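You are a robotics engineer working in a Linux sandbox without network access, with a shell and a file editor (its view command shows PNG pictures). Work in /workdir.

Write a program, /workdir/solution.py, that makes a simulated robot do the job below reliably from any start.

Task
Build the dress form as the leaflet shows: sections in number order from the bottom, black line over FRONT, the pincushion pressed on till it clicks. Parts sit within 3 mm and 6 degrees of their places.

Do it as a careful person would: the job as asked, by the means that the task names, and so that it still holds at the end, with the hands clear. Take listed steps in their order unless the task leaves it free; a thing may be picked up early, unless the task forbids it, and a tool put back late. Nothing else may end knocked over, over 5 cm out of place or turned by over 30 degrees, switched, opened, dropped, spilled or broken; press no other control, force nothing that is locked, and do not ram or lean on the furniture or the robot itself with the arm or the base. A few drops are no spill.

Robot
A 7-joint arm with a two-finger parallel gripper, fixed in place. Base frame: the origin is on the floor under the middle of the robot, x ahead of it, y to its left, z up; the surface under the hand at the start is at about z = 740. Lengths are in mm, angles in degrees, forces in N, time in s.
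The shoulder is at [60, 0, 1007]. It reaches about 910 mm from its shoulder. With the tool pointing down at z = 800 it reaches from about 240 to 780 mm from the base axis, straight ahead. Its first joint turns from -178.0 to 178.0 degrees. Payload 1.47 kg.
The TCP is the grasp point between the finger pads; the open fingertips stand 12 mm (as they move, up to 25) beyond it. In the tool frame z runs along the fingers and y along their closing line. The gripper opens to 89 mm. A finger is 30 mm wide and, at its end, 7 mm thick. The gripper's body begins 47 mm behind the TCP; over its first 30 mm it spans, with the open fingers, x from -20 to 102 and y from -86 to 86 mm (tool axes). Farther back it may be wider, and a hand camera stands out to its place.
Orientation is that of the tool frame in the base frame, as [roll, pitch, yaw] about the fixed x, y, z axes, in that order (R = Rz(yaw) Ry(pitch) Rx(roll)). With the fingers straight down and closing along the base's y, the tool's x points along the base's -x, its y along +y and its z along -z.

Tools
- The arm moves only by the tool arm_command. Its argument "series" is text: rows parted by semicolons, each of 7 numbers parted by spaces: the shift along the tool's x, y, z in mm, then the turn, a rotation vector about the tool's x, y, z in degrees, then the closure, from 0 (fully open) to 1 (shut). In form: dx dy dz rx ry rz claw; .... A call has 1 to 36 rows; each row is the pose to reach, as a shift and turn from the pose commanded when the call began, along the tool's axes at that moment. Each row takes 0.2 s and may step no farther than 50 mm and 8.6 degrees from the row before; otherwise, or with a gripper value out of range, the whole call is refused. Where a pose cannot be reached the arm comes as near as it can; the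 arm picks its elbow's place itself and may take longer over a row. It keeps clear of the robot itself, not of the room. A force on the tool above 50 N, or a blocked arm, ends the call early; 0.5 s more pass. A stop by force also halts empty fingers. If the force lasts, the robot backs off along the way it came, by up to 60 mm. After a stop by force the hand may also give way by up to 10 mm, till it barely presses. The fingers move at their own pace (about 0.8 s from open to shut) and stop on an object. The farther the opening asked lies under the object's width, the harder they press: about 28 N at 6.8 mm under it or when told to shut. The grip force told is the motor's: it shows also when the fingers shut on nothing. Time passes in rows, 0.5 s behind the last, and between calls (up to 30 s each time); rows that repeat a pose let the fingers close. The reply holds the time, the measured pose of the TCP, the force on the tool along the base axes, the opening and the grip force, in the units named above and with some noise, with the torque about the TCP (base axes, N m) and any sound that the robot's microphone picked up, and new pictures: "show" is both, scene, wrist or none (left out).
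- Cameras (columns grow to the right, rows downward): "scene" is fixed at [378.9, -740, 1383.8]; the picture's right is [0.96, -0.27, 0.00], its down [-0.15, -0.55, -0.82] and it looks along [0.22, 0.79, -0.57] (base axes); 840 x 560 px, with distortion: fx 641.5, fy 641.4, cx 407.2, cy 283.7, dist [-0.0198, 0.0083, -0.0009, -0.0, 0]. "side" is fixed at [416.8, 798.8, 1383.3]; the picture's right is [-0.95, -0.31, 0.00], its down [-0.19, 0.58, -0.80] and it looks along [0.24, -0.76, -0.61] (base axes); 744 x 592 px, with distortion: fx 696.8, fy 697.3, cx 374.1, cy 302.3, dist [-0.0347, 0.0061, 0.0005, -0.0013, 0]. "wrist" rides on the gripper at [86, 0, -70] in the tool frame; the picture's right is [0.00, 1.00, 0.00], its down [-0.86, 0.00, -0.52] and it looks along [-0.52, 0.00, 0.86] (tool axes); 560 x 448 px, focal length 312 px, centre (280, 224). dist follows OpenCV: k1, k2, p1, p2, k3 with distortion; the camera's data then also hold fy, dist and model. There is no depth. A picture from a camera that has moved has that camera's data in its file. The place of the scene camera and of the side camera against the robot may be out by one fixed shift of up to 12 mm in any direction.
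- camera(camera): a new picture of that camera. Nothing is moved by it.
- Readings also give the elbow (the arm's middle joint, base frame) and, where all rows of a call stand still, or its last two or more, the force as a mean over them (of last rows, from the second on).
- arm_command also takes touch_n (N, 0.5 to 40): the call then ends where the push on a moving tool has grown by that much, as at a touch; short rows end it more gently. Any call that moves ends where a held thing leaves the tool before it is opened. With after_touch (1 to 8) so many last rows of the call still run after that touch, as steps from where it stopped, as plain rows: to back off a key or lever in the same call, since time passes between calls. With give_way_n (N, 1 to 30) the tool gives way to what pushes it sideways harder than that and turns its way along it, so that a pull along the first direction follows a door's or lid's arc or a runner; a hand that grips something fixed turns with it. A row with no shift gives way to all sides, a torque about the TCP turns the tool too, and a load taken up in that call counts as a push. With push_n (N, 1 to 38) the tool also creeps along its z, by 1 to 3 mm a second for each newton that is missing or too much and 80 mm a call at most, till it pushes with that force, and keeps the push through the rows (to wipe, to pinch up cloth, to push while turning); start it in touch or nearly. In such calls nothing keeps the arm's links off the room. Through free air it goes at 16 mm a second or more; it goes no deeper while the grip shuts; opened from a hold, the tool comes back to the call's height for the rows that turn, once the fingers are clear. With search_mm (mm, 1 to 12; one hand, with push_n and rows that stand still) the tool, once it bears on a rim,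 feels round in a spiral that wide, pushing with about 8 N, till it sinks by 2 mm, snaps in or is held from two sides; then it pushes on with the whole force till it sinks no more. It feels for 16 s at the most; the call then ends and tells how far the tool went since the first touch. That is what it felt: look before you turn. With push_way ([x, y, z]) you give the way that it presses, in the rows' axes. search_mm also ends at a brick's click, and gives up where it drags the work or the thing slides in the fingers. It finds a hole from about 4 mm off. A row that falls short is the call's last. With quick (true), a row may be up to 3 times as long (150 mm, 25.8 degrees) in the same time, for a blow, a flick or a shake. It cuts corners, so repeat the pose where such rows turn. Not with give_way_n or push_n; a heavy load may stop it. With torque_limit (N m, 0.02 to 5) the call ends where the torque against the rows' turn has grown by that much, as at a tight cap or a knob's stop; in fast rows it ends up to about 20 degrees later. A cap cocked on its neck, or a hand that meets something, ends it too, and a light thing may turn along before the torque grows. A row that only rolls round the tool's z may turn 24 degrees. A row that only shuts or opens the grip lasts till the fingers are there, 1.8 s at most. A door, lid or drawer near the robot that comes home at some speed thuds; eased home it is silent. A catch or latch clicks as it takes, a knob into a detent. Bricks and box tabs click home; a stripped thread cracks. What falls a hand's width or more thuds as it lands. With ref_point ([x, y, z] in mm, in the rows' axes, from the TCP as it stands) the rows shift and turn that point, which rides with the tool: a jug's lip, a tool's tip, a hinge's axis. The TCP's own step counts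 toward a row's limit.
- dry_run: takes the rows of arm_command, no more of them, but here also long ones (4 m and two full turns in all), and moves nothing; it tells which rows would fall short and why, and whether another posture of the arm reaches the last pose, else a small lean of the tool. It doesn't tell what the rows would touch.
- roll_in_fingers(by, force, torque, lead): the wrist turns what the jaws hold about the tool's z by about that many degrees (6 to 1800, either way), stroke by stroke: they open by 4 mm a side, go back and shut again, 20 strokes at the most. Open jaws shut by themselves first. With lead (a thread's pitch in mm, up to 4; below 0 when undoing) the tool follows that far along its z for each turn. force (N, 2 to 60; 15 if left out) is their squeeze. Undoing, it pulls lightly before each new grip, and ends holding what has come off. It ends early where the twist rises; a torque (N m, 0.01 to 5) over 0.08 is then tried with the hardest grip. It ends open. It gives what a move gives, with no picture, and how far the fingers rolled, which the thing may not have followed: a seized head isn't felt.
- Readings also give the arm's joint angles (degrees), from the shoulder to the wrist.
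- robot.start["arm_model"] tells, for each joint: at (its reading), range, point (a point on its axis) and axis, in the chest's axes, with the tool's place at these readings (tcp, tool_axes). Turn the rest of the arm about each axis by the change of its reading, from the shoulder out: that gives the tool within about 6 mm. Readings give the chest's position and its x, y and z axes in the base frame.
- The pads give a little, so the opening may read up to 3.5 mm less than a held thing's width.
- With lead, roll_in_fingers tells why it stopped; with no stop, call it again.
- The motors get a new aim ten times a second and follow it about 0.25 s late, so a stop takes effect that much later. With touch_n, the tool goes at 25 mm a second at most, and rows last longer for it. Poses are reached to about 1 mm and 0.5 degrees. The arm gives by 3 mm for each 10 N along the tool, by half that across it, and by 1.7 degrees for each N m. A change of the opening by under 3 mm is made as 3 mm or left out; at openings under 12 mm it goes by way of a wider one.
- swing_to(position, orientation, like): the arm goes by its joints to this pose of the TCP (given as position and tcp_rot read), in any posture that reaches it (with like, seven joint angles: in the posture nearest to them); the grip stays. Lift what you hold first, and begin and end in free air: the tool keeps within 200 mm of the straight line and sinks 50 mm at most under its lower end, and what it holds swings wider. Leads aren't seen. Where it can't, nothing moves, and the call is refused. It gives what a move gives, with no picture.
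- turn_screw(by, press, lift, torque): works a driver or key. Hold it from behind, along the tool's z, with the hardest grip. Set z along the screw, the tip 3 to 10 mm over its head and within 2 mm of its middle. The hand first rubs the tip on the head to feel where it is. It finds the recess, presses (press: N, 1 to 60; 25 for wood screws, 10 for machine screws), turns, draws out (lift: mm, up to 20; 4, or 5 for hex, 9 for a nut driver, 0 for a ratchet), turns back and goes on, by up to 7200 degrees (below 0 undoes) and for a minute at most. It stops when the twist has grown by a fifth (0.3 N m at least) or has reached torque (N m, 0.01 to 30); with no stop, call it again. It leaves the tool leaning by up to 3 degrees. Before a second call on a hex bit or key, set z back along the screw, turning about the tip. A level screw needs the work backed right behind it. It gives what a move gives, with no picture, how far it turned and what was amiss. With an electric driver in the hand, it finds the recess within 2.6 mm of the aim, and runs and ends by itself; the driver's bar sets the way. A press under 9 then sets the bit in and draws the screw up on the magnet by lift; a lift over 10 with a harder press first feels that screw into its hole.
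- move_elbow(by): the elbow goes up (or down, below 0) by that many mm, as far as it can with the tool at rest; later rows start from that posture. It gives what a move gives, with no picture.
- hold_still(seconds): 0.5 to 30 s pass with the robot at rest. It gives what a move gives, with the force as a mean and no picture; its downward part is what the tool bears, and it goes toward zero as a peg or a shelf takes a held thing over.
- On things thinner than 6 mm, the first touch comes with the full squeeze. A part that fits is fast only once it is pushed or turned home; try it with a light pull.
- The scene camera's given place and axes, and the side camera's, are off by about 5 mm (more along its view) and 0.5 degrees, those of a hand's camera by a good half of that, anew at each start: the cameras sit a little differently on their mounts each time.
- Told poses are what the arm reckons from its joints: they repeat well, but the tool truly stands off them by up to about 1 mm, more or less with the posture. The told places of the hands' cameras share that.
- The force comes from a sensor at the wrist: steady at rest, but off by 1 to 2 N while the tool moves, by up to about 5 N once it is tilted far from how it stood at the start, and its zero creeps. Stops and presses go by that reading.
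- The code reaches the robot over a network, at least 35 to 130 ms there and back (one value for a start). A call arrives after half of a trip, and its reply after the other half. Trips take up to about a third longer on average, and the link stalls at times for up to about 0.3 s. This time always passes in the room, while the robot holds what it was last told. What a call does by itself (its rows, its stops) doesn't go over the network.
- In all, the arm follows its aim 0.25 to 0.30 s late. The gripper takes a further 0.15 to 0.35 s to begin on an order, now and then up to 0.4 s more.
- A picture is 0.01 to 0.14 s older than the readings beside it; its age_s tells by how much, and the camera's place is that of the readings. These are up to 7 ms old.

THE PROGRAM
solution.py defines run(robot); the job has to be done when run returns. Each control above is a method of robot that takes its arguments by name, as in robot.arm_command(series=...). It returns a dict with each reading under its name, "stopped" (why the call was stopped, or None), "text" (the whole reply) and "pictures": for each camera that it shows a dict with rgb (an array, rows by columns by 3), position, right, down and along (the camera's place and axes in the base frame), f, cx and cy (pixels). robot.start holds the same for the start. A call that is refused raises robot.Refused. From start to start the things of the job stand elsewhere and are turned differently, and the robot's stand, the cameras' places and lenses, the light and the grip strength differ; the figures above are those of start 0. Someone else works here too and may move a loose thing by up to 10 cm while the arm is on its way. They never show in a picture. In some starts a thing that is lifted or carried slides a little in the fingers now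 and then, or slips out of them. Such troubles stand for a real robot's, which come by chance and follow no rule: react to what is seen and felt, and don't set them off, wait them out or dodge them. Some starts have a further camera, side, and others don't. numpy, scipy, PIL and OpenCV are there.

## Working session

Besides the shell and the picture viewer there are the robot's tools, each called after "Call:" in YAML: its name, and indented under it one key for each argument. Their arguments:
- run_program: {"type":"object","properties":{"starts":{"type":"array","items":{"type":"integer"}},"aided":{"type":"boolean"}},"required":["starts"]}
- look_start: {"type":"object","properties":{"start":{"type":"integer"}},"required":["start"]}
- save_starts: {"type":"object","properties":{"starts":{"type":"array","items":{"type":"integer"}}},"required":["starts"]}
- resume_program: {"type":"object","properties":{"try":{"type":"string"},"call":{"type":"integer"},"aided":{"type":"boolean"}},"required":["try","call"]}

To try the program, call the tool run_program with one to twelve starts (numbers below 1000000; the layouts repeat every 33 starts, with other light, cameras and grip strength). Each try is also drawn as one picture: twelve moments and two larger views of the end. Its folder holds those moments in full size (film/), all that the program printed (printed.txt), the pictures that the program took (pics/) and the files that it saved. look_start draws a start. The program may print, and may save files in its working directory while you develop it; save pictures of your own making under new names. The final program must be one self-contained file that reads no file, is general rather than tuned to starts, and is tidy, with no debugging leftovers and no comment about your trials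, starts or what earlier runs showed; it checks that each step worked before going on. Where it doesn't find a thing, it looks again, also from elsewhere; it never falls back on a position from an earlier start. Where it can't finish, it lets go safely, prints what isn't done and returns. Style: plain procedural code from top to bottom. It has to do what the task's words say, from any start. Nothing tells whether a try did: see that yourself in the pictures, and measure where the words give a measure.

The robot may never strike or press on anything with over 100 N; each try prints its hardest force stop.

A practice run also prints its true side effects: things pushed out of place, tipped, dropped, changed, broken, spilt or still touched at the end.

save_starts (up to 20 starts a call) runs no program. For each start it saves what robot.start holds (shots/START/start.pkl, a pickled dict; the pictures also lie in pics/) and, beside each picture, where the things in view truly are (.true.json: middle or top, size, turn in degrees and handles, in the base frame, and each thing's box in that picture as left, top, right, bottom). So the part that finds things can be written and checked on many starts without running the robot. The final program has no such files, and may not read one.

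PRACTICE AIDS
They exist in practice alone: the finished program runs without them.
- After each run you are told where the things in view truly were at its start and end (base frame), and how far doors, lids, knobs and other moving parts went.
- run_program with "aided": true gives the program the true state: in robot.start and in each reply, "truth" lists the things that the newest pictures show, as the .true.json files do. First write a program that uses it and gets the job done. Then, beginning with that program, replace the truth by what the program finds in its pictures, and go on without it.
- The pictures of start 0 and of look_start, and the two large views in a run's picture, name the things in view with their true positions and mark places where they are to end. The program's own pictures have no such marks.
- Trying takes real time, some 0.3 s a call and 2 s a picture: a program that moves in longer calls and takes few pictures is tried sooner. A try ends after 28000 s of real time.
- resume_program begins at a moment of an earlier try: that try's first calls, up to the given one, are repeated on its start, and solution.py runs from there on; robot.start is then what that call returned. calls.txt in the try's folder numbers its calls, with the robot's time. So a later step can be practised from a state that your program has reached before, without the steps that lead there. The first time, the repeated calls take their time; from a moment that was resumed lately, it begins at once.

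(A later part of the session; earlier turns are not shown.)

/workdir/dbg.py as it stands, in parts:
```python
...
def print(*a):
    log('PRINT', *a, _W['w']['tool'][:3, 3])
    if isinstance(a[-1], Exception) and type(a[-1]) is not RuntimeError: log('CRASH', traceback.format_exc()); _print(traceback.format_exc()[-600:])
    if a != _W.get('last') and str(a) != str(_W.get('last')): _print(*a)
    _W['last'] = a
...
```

Call:
run_program:
  starts: [211,215,222,228,234,239]

```text
start 211: the program ran to its end; ended at 1156 s after 809 calls; force stops 0; side effects: none; picture: runs/046_start211/film.png
truly, at the start (base frame, mm): iron form foot middle [497.0, -21.0, 755.0], turned 108.0 degrees; form post middle [630.0, 21.0, 774.0], turned -103.0 degrees; form plate middle [430.0, 222.0, 753.0], turned 87.0 degrees; seat section middle [601.0, -196.0, 751.0], turned -82.0 degrees; hip section middle [624.0, 331.0, 751.0], turned 99.0 degrees; haunch section middle [501.0, -328.0, 751.0], turned -73.0 degrees; belly section middle [617.0, 141.0, 751.0], turned -105.0 degrees; waist section middle [727.0, -148.0, 751.0], turned -15.0 degrees; midriff section middle [507.0, -166.0, 751.0], turned -118.0 degrees; rib section middle [749.0, 285.0, 751.0], turned -104.0 degrees; bust section middle [606.0, -308.0, 751.0], turned -75.0 degrees; chest section middle [524.0, 171.0, 751.0], turned -73.0 degrees; shoulder section middle [713.0, 123.0, 751.0], turned -81.0 degrees; form neck middle [620.0, -99.0, 759.0], turned 6.0 degrees; neck ring middle [611.0, -25.0, 744.0], turned -93.0 degrees; red pincushion middle [738.0, 17.0, 754.0], turned 1.0 degrees
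truly, at the end (base frame, mm): iron form foot middle [497.0, -21.0, 755.0], turned 108.0 degrees; form post middle [498.0, -21.0, 786.0], turned 108.0 degrees; form plate middle [498.0, -21.0, 819.0], turned -72.0 degrees; seat section middle [496.0, -22.0, 837.0], turned 108.0 degrees; hip section middle [496.0, -22.0, 854.0], turned 108.0 degrees; haunch section middle [496.0, -22.0, 871.0], turned 108.0 degrees; belly section middle [497.0, -21.0, 888.0], turned 108.0 degrees; waist section middle [498.0, -21.0, 905.0], turned 108.0 degrees; midriff section middle [500.0, -21.0, 922.0], turned 108.0 degrees; rib section middle [502.0, -20.0, 939.0], turned 109.0 degrees; bust section middle [501.0, -20.0, 956.0], turned 108.0 degrees; chest section middle [500.0, -20.0, 973.0], turned 108.0 degrees; shoulder section middle [498.0, -21.0, 990.0], turned 108.0 degrees; form neck middle [498.0, -21.0, 1014.0], turned 108.0 degrees; neck ring middle [498.0, -21.0, 1020.0], turned 106.0 degrees; red pincushion middle [498.0, -21.0, 1038.0], turned -150.0 degrees
Trouble: the bust slipped out of the fingers
The bust is not where it was.
The dress form is built, and the pincushion has clicked home.

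start 215: the program ran to its end; ended at 963 s after 728 calls; force stops 0; side effects: none; picture: runs/046_start215/film.png
truly, at the start (base frame, mm): iron form foot middle [441.0, -146.0, 755.0], turned -165.0 degrees; form post middle [737.0, -87.0, 774.0], turned 157.0 degrees; form plate middle [481.0, 35.0, 753.0], turned 15.0 degrees; seat section middle [613.0, -276.0, 751.0], turned -101.0 degrees; hip section middle [611.0, 157.0, 751.0], turned -87.0 degrees; haunch section middle [478.0, -394.0, 751.0], turned -52.0 degrees; belly section middle [579.0, -14.0, 751.0], turned 82.0 degrees; waist section middle [700.0, -258.0, 751.0], turned -97.0 degrees; midriff section middle [467.0, -289.0, 751.0], turned -78.0 degrees; rib section middle [769.0, 156.0, 751.0], turned 80.0 degrees; bust section middle [717.0, -373.0, 751.0], turned 153.0 degrees; chest section middle [456.0, 136.0, 751.0], turned -88.0 degrees; shoulder section middle [688.0, 103.0, 751.0], turned -80.0 degrees; form neck middle [614.0, -459.0, 759.0], turned -60.0 degrees; neck ring middle [623.0, -109.0, 744.0], turned -72.0 degrees; red pincushion middle [722.0, -163.0, 754.0], turned 125.0 degrees
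truly, at the end (base frame, mm): iron form foot middle [441.0, -146.0, 755.0], turned -165.0 degrees; form post middle [441.0, -146.0, 786.0], turned -76.0 degrees; form plate middle [442.0, -146.0, 819.0], turned 14.0 degrees; seat section middle [442.0, -148.0, 837.0], turned -166.0 degrees; hip section middle [442.0, -149.0, 854.0], turned -166.0 degrees; haunch section middle [442.0, -149.0, 871.0], turned -165.0 degrees; belly section middle [442.0, -147.0, 888.0], turned -165.0 degrees; waist section middle [441.0, -146.0, 905.0], turned -166.0 degrees; midriff section middle [441.0, -145.0, 922.0], turned -166.0 degrees; rib section middle [440.0, -142.0, 939.0], turned -166.0 degrees; bust section middle [441.0, -143.0, 956.0], turned -165.0 degrees; chest section middle [441.0, -144.0, 973.0], turned -165.0 degrees; shoulder section middle [442.0, -147.0, 990.0], turned -165.0 degrees; form neck middle [443.0, -148.0, 1014.0], turned -165.0 degrees; neck ring middle [442.0, -147.0, 1020.0], turned 148.0 degrees; red pincushion middle [442.0, -147.0, 1038.0], turned 82.0 degrees
The dress form is built, and the pincushion has clicked home.

start 222: the program ran to its end; ended at 1046 s after 707 calls; force stops 0; side effects: none; picture: runs/046_start222/film.png
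truly, at the start (base frame, mm): iron form foot middle [545.0, -27.0, 755.0], turned 147.0 degrees; form post middle [706.0, 40.0, 774.0], turned -146.0 degrees; form plate middle [369.0, 118.0, 753.0], turned 54.0 degrees; seat section middle [676.0, -67.0, 751.0], turned -100.0 degrees; hip section middle [681.0, 283.0, 751.0], turned -97.0 degrees; haunch section middle [530.0, -297.0, 751.0], turned -66.0 degrees; belly section middle [674.0, 113.0, 751.0], turned -90.0 degrees; waist section middle [662.0, -168.0, 751.0], turned -95.0 degrees; midriff section middle [470.0, -152.0, 751.0], turned -85.0 degrees; rib section middle [764.0, 270.0, 751.0], turned -84.0 degrees; bust section middle [679.0, -325.0, 751.0], turned 99.0 degrees; chest section middle [591.0, 203.0, 751.0], turned -110.0 degrees; shoulder section middle [769.0, 56.0, 751.0], turned -78.0 degrees; form neck middle [872.0, -261.0, 759.0], turned -117.0 degrees; neck ring middle [484.0, 101.0, 744.0], turned 53.0 degrees; red pincushion middle [726.0, -150.0, 754.0], turned -162.0 degrees
truly, at the end (base frame, mm): iron form foot middle [545.0, -27.0, 755.0], turned 147.0 degrees; form post middle [545.0, -27.0, 786.0], turned -33.0 degrees; form plate middle [545.0, -27.0, 819.0], turned -33.0 degrees; seat section middle [544.0, -28.0, 837.0], turned 147.0 degrees; hip section middle [543.0, -29.0, 854.0], turned 147.0 degrees; haunch section middle [543.0, -28.0, 871.0], turned 147.0 degrees; belly section middle [544.0, -27.0, 888.0], turned 147.0 degrees; waist section middle [545.0, -26.0, 905.0], turned 147.0 degrees; midriff section middle [546.0, -25.0, 922.0], turned 147.0 degrees; rib section middle [547.0, -23.0, 939.0], turned 147.0 degrees; bust section middle [546.0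, -24.0, 956.0], turned 147.0 degrees; chest section middle [546.0, -25.0, 973.0], turned 147.0 degrees; shoulder section middle [544.0, -27.0, 990.0], turned 147.0 degrees; form neck middle [544.0, -27.0, 1014.0], turned 147.0 degrees; neck ring middle [545.0, -27.0, 1020.0], turned -103.0 degrees; red pincushion middle [545.0, -27.0, 1038.0], turned 1.0 degrees
The dress form is built, and the pincushion has clicked home.

start 228: the program ran to its end; ended at 1178 s after 813 calls; force stops 0; side effects: none; picture: runs/046_start228/film.png
truly, at the start (base frame, mm): iron form foot middle [406.0, -77.0, 755.0], turned -76.0 degrees; form post middle [591.0, -189.0, 774.0], turned -95.0 degrees; form plate middle [443.0, 60.0, 753.0], turned -142.0 degrees; seat section middle [677.0, -183.0, 751.0], turned -80.0 degrees; hip section middle [660.0, 303.0, 751.0], turned -88.0 degrees; haunch section middle [549.0, -265.0, 751.0], turned -83.0 degrees; belly section middle [607.0, 181.0, 751.0], turned -71.0 degrees; waist section middle [762.0, -168.0, 751.0], turned -103.0 degrees; midriff section middle [534.0, -76.0, 751.0], turned -148.0 degrees; rib section middle [849.0, 195.0, 751.0], turned -122.0 degrees; bust section middle [710.0, -295.0, 751.0], turned -118.0 degrees; chest section middle [548.0, 294.0, 751.0], turned -101.0 degrees; shoulder section middle [709.0, 143.0, 751.0], turned -124.0 degrees; form neck middle [751.0, -413.0, 759.0], turned 33.0 degrees; neck ring middle [570.0, 37.0, 744.0], turned 137.0 degrees; red pincushion middle [771.0, 47.0, 754.0], turned 113.0 degrees
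truly, at the end (base frame, mm): iron form foot middle [406.0, -77.0, 755.0], turned -76.0 degrees; form post middle [406.0, -77.0, 786.0], turned 103.0 degrees; form plate middle [407.0, -78.0, 819.0], turned 103.0 degrees; seat section middle [408.0, -77.0, 837.0], turned -77.0 degrees; hip section middle [409.0, -77.0, 854.0], turned -77.0 degrees; haunch section middle [409.0, -77.0, 871.0], turned -77.0 degrees; belly section middle [407.0, -77.0, 888.0], turned -77.0 degrees; waist section middle [405.0, -78.0, 905.0], turned -77.0 degrees; midriff section middle [404.0, -78.0, 922.0], turned -77.0 degrees; rib section middle [401.0, -78.0, 939.0], turned -77.0 degrees; bust section middle [402.0, -78.0, 956.0], turned -77.0 degrees; chest section middle [404.0, -78.0, 973.0], turned -77.0 degrees; shoulder section middle [406.0, -78.0, 990.0], turned -76.0 degrees; form neck middle [406.0, -78.0, 1014.0], turned -76.0 degrees; neck ring middle [405.0, -78.0, 1020.0], turned 74.0 degrees; red pincushion middle [406.0, -78.0, 1038.0], turned 31.0 degrees
The waist is not where it was.
Trouble: the waist lies otherwise than planned for
Trouble: the waist slipped out of the fingers
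The dress form is built, and the pincushion has clicked home.

start 234: the program ran to its end; ended at 1129 s after 774 calls; force stops 0; side effects: none; picture: runs/046_start234/film.png
truly, at the start (base frame, mm): iron form foot middle [589.0, 99.0, 755.0], turned -95.0 degrees; form post middle [758.0, -196.0, 774.0], turned -104.0 degrees; form plate middle [428.0, 116.0, 753.0], turned -11.0 degrees; seat section middle [669.0, -107.0, 751.0], turned -95.0 degrees; hip section middle [549.0, 235.0, 751.0], turned -131.0 degrees; haunch section middle [560.0, -217.0, 751.0], turned -34.0 degrees; belly section middle [641.0, 232.0, 751.0], turned -89.0 degrees; waist section middle [761.0, -33.0, 751.0], turned -108.0 degrees; midriff section middle [557.0, -50.0, 751.0], turned -127.0 degrees; rib section middle [781.0, 375.0, 751.0], turned -54.0 degrees; bust section middle [673.0, -223.0, 751.0], turned -72.0 degrees; chest section middle [639.0, 360.0, 751.0], turned -56.0 degrees; shoulder section middle [724.0, 226.0, 751.0], turned -76.0 degrees; form neck middle [859.0, -200.0, 759.0], turned -32.0 degrees; neck ring middle [711.0, 128.0, 744.0], turned -171.0 degrees; red pincushion middle [686.0, 16.0, 754.0], turned -149.0 degrees
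truly, at the end (base frame, mm): iron form foot middle [589.0, 99.0, 755.0], turned -95.0 degrees; form post middle [589.0, 99.0, 786.0], turned -95.0 degrees; form plate middle [589.0, 99.0, 819.0], turned 85.0 degrees; seat section middle [591.0, 99.0, 837.0], turned -95.0 degrees; hip section middle [592.0, 99.0, 854.0], turned -95.0 degrees; haunch section middle [592.0, 99.0, 871.0], turned -95.0 degrees; belly section middle [590.0, 99.0, 888.0], turned -95.0 degrees; waist section middle [589.0, 99.0, 905.0], turned -95.0 degrees; midriff section middle [588.0, 99.0, 922.0], turned -95.0 degrees; rib section middle [585.0, 99.0, 939.0], turned -95.0 degrees; bust section middle [586.0, 99.0, 956.0], turned -95.0 degrees; chest section middle [587.0, 99.0, 973.0], turned -95.0 degrees; shoulder section middle [590.0, 99.0, 990.0], turned -95.0 degrees; form neck middle [590.0, 99.0, 1014.0], turned -95.0 degrees; neck ring middle [590.0, 98.0, 1020.0], turned 85.0 degrees; red pincushion middle [590.0, 99.0, 1038.0], turned 106.0 degrees
The dress form is built, and the pincushion has clicked home.

start 239: the program ran to its end; ended at 1010 s after 750 calls; force stops 0; side effects: none; picture: runs/046_start239/film.png
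truly, at the start (base frame, mm): iron form foot middle [520.0, 34.0, 755.0], turned -9.0 degrees; form post middle [751.0, -110.0, 774.0], turned 44.0 degrees; form plate middle [481.0, 164.0, 753.0], turned 119.0 degrees; seat section middle [651.0, -123.0, 751.0], turned -81.0 degrees; hip section middle [671.0, 354.0, 751.0], turned -93.0 degrees; haunch section middle [495.0, -224.0, 751.0], turned -67.0 degrees; belly section middle [630.0, 223.0, 751.0], turned 66.0 degrees; waist section middle [662.0, -19.0, 751.0], turned -77.0 degrees; midriff section middle [469.0, -82.0, 751.0], turned -75.0 degrees; rib section middle [769.0, 351.0, 751.0], turned -68.0 degrees; bust section middle [599.0, -242.0, 751.0], turned -70.0 degrees; chest section middle [459.0, 301.0, 751.0], turned -86.0 degrees; shoulder section middle [731.0, 144.0, 751.0], turned -128.0 degrees; form neck middle [828.0, -246.0, 759.0], turned -145.0 degrees; neck ring middle [746.0, 236.0, 744.0], turned 134.0 degrees; red pincushion middle [750.0, -32.0, 754.0], turned -2.0 degrees
truly, at the end (base frame, mm): iron form foot middle [520.0, 34.0, 755.0], turned -9.0 degrees; form post middle [520.0, 34.0, 786.0], turned -9.0 degrees; form plate middle [520.0, 34.0, 819.0], turned 172.0 degrees; seat section middle [520.0, 36.0, 837.0], turned -8.0 degrees; hip section middle [520.0, 37.0, 854.0], turned -8.0 degrees; haunch section middle [520.0, 36.0, 871.0], turned -9.0 degrees; belly section middle [520.0, 35.0, 888.0], turned -9.0 degrees; waist section middle [520.0, 34.0, 905.0], turned -9.0 degrees; midriff section middle [520.0, 32.0, 922.0], turned -9.0 degrees; rib section middle [519.0, 29.0, 939.0], turned -9.0 degrees; bust section middle [519.0, 30.0, 956.0], turned -8.0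 degrees; chest section middle [519.0, 31.0, 973.0], turned -8.0 degrees; shoulder section middle [519.0, 34.0, 990.0], turned -9.0 degrees; form neck middle [519.0, 34.0, 1014.0], turned -8.0 degrees; neck ring middle [519.0, 34.0, 1020.0], turned 133.0 degrees; red pincushion middle [519.0, 34.0, 1038.0], turned -11.0 degrees
The dress form is built, and the pincushion has clicked home.
```

```bash
cd /workdir && cmp solution.py final_v3.py && echo same && for d in runs/045_* runs/046_*; do echo "== $d"; cat $d/printed.txt; done; grep -nE "open\(|pickle|truth|imwrite|np\.save|np\.load|\.json" solution.py; grep -nE "^import|^from" solution.py; python3 -m py_compile solution.py && echo compiles
```

```text
same
== runs/045_start193
The dress form is built, and the pincushion has clicked home.
== runs/045_start200
Trouble: the rib slipped out of the fingers
Trouble: the fingers did not close on the ring as they should
The dress form is built, and the pincushion has clicked home.
== runs/045_start203
Trouble: the plate slipped out of the fingers
Trouble: the haunch slipped out of the fingers
The haunch is not where it was.
Trouble: the midriff slipped out of the fingers
The dress form is built, and the pincushion has clicked home.
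== runs/045_start207
Trouble: the fingers did not close on the belly as they should
The dress form is built, and the pincushion has clicked home.
== runs/045_start213
The dress form is built, and the pincushion has clicked home.
== runs/045_start219
Trouble: the waist has shifted in the fingers
Trouble: the bust has shifted in the fingers
Trouble: the plate slipped out of the fingers
Trouble: the bust slipped out of the fingers
The dress form is built, and the pincushion has clicked home.
== runs/046_start211
Trouble: the bust slipped out of the fingers
The bust is not where it was.
The dress form is built, and the pincushion has clicked home.
== runs/046_start215
The dress form is built, and the pincushion has clicked home.
== runs/046_start222
The dress form is built, and the pincushion has clicked home.
== runs/046_start228
The waist is not where it was.
Trouble: the waist lies otherwise than planned for
Trouble: the waist slipped out of the fingers
The dress form is built, and the pincushion has clicked home.
== runs/046_start234
The dress form is built, and the pincushion has clicked home.
== runs/046_start239
The dress form is built, and the pincushion has clicked home.
6:from collections import Counter
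8:import cv2
9:import numpy as np
10:from scipy.sparse.csgraph import dijkstra
11:from scipy.spatial import ConvexHull
12:from scipy.spatial.transform import Rotation
compiles
```

View /workdir/runs/046_start215/film.png

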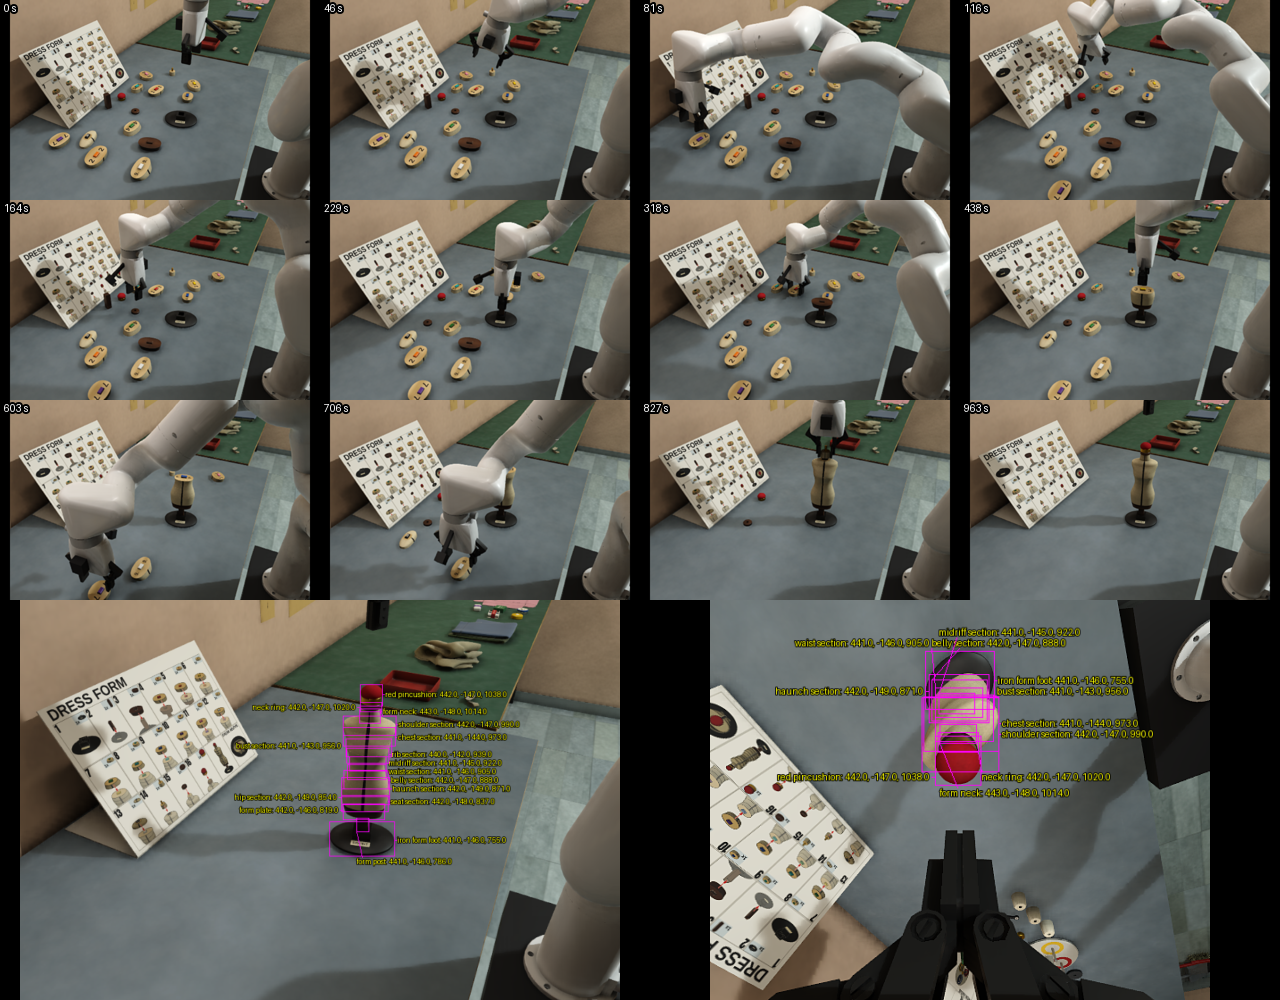

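View /workdir/runs/046_start228/film.png

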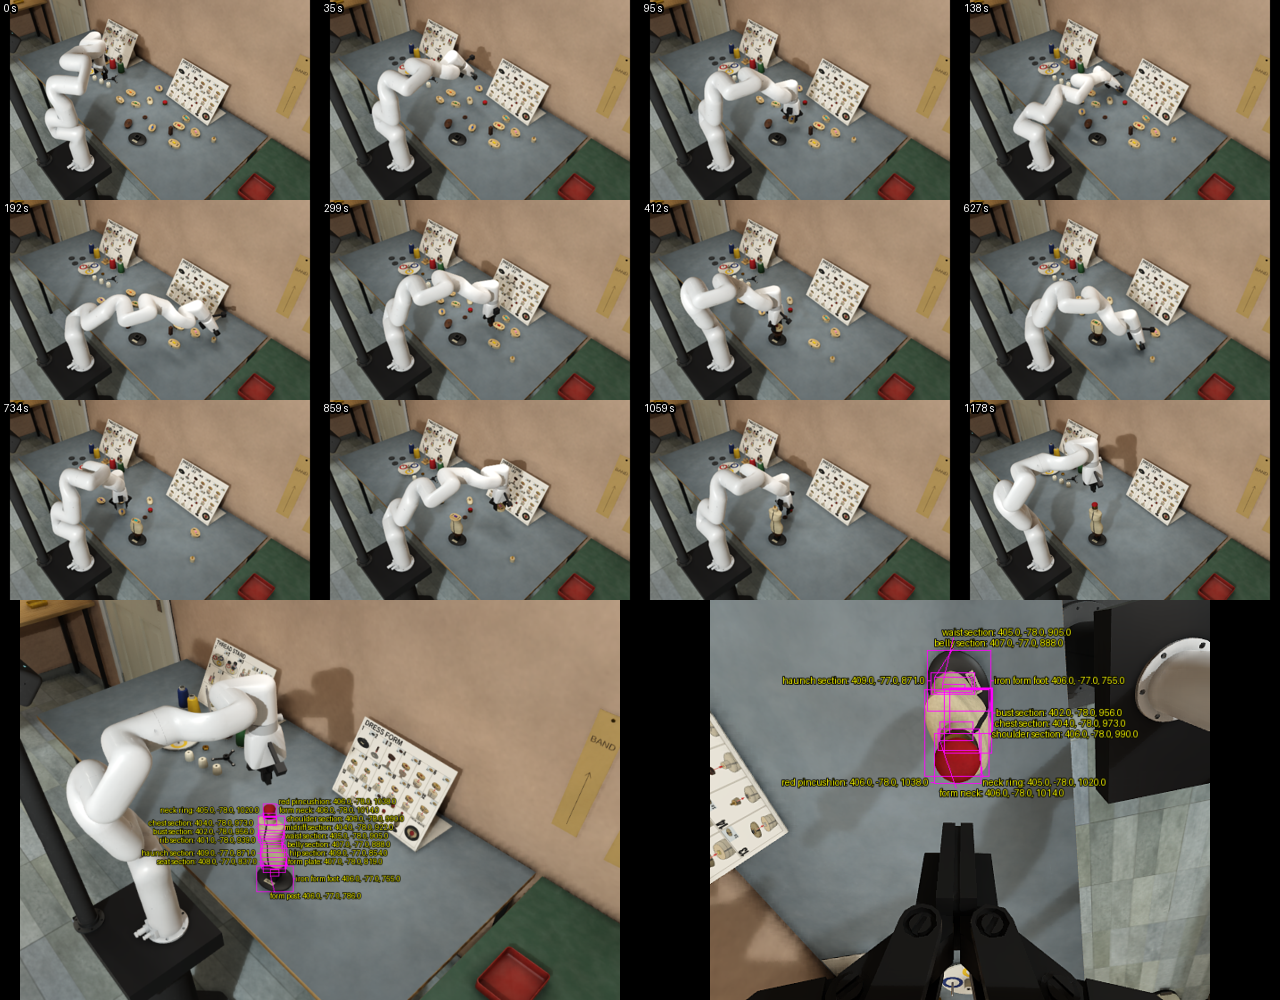

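```bash
cd /workdir && ls runs/046_start215 runs/046_start215/film && python3 - <<'E'
import numpy as np
names="post plate seat hip haunch belly waist midriff rib bust chest shoulder neck ring cushion".split()
R={
211:((497,-21,108),[(498,-21),(498,-21),(496,-22),(496,-22),(496,-22),(497,-21),(498,-21),(500,-21),(502,-20),(501,-20),(500,-20),(498,-21),(498,-21),(498,-21),(498,-21)]),
215:((441,-146,-165),[(441,-146),(442,-146),(442,-148),(442,-149),(442,-149),(442,-147),(441,-146),(441,-145),(440,-142),(441,-143),(441,-144),(442,-147),(443,-148),(442,-147),(442,-147)]),
222:((545,-27,147),[(545,-27),(545,-27),(544,-28),(543,-29),(543,-28),(544,-27),(545,-26),(546,-25),(547,-23),(546,-24),(546,-25),(544,-27),(544,-27),(545,-27),(545,-27)]),
228:((406,-77,-76),[(406,-77),(407,-78),(408,-77),(409,-77),(409,-77),(407,-77),(405,-78),(404,-78),(401,-78),(402,-78),(404,-78),(406,-78),(406,-78),(405,-78),(406,-78)]),
234:((589,99,-95),[(589,99),(589,99),(591,99),(592,99),(592,99),(590,99),(589,99),(588,99),(585,99),(586,99),(587,99),(590,99),(590,99),(590,98),(590,99)]),
239:((520,34,-9),[(520,34),(520,34),(520,36),(520,37),(520,36),(520,35),(520,34),(520,32),(519,29),(519,30),(519,31),(519,34),(519,34),(519,34),(519,34)])}
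A=[]
for s,((x,y,a),p) in R.items():
    c,n=np.cos(np.radians(a)),np.sin(np.radians(a))
    A.append((np.array(p)-[x,y])@np.array([[c,-n],[n,c]]))
A=np.array(A); M=A.mean(0)
for i,nm in enumerate(names): print(f"{nm:9s} mean in foot frame {M[i].round(1)}  dev from mean", np.linalg.norm(A[:,i]-M[i],axis=1).round(1))
E
```

```text
runs/046_start215:
calls.txt
film
film.png
pics
printed.txt
solution.py

runs/046_start215/film:
00_0s.png
01_46s.png
02_81s.png
03_116s.png
04_164s.png
05_229s.png
06_318s.png
07_438s.png
08_603s.png
09_706s.png
10_827s.png
11_963s.png
post      mean in foot frame [-0.1 -0.2]  dev from mean [0.8 0.2 0.2 0.2 0.2 0.2]
plate     mean in foot frame [-0.  0.]  dev from mean [1.  1.  0.  1.4 0.  0. ]
seat      mean in foot frame [-0.1  1.8]  dev from mean [0.7 0.5 0.6 0.6 0.2 0.3]
hip       mean in foot frame [-0.   2.7]  dev from mean [1.5 0.5 0.6 0.8 0.4 0.5]
haunch    mean in foot frame [0.1 2.4]  dev from mean [1.3 0.8 1.1 0.8 0.7 0.6]
belly     mean in foot frame [0.  0.8]  dev from mean [0.8 0.8 0.9 0.3 0.2 0.3]
waist     mean in foot frame [ 0.2 -0.5]  dev from mean [0.7 0.5 0.5 0.9 0.5 0.5]
midriff   mean in foot frame [-0.  -1.9]  dev from mean [1.3 0.9 0.4 0.6 0.9 0.3]
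rib       mean in foot frame [-0.  -4.6]  dev from mean [0.7 0.5 0.6 0.5 0.8 0.5]
bust      mean in foot frame [-0.1 -3.5]  dev from mean [0.6 1.  1.  0.6 0.6 0.6]
chest     mean in foot frame [-0.  -2.4]  dev from mean [0.7 0.7 0.3 0.6 0.5 0.8]
shoulder  mean in foot frame [-0.   0.2]  dev from mean [1.2 1.2 0.9 1.1 0.8 1. ]
neck      mean in foot frame [-0.2  0.4]  dev from mean [1.4 2.4 1.  1.3 0.6 1. ]
ring      mean in foot frame [-0.1 -0. ]  dev from mean [1.  1.4 0.1 1.4 1.5 0.9]
cushion   mean in foot frame [-0.2  0.1]  dev from mean [1.1 1.2 0.2 1.2 0.9 0.9]
```

```bash
cd /workdir && python3 - <<'E'
from PIL import Image
import glob
ims=[Image.open(sorted(glob.glob(f'runs/046_start{s}/film/*.png'))[-1]).convert('RGB').resize((720,480)) for s in (211,222,234,239)]
m=Image.new('RGB',(1440,960))
for i,im in enumerate(ims): m.paste(im,((i%2)*720,(i//2)*480))
m.save('v/ends046.png')
E
grep -niE "trial|debug|earlier run|layout|TODO|start [0-9]" solution.py; grep -n "print(" solution.py; cmp solution.py runs/046_start239/solution.py && echo "tested file = final file"
```

```text
914:                    print(f'The {name} is not where it was.')
1322:        print('Trouble:', trouble)
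1575:        print(f'The {name} is no longer in its place.')
1707:            print('Trouble:', trouble)
1715:        print('Trouble:', trouble)
1717:        print('The dress form is built, and the pincushion has clicked home.')
1719:        print('Not done:', ', '.join(ORDER[world['built']:]) or 'pressing the pincushion home')
tested file = final file
```

View /workdir/v/ends046.png

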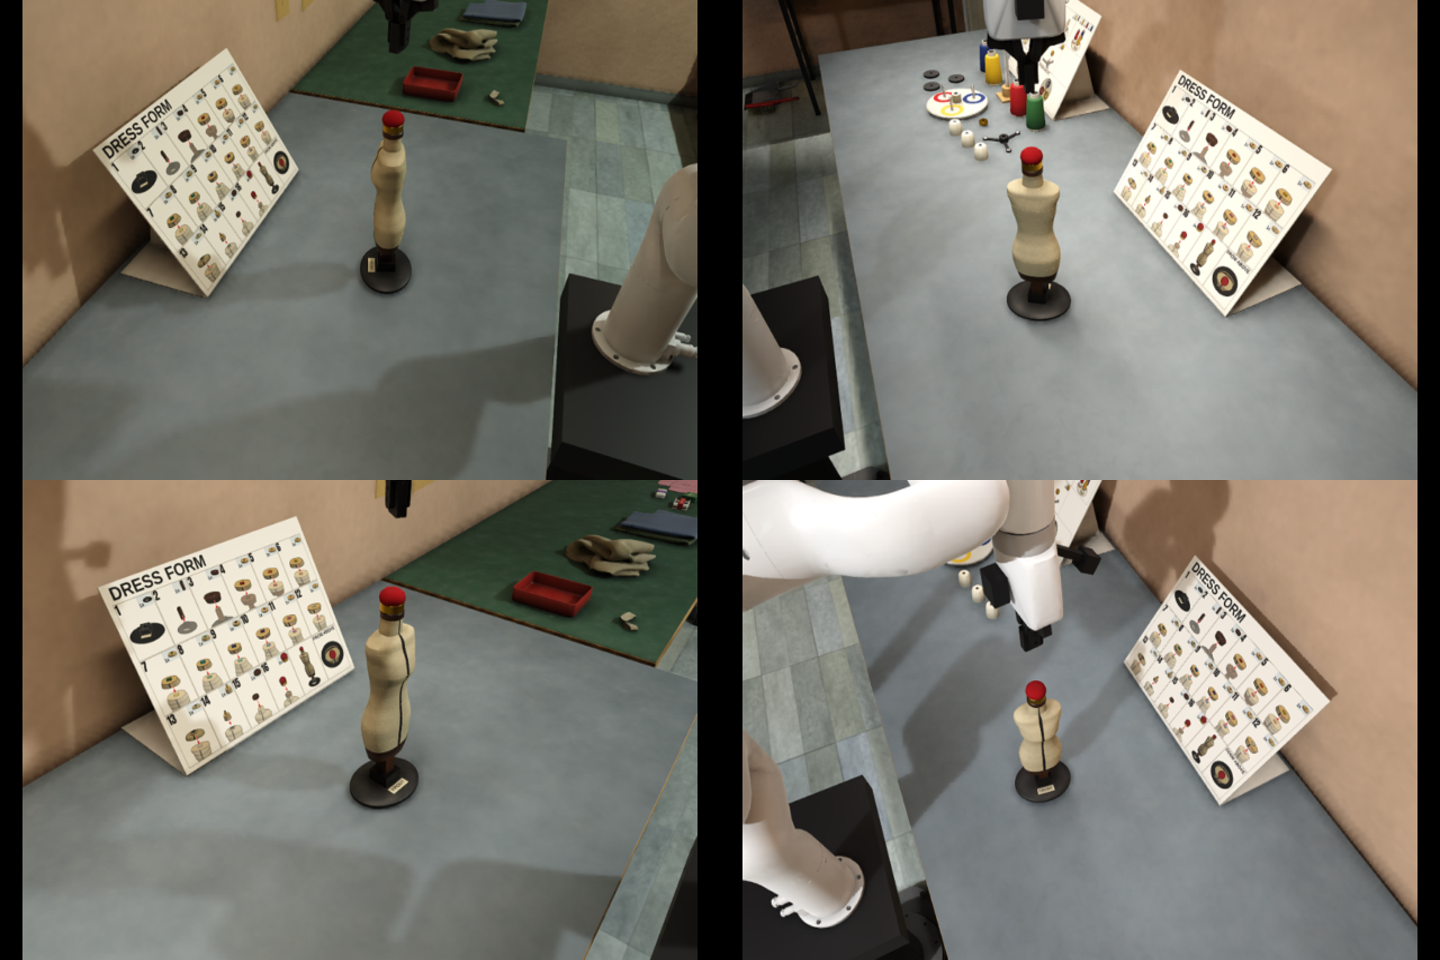

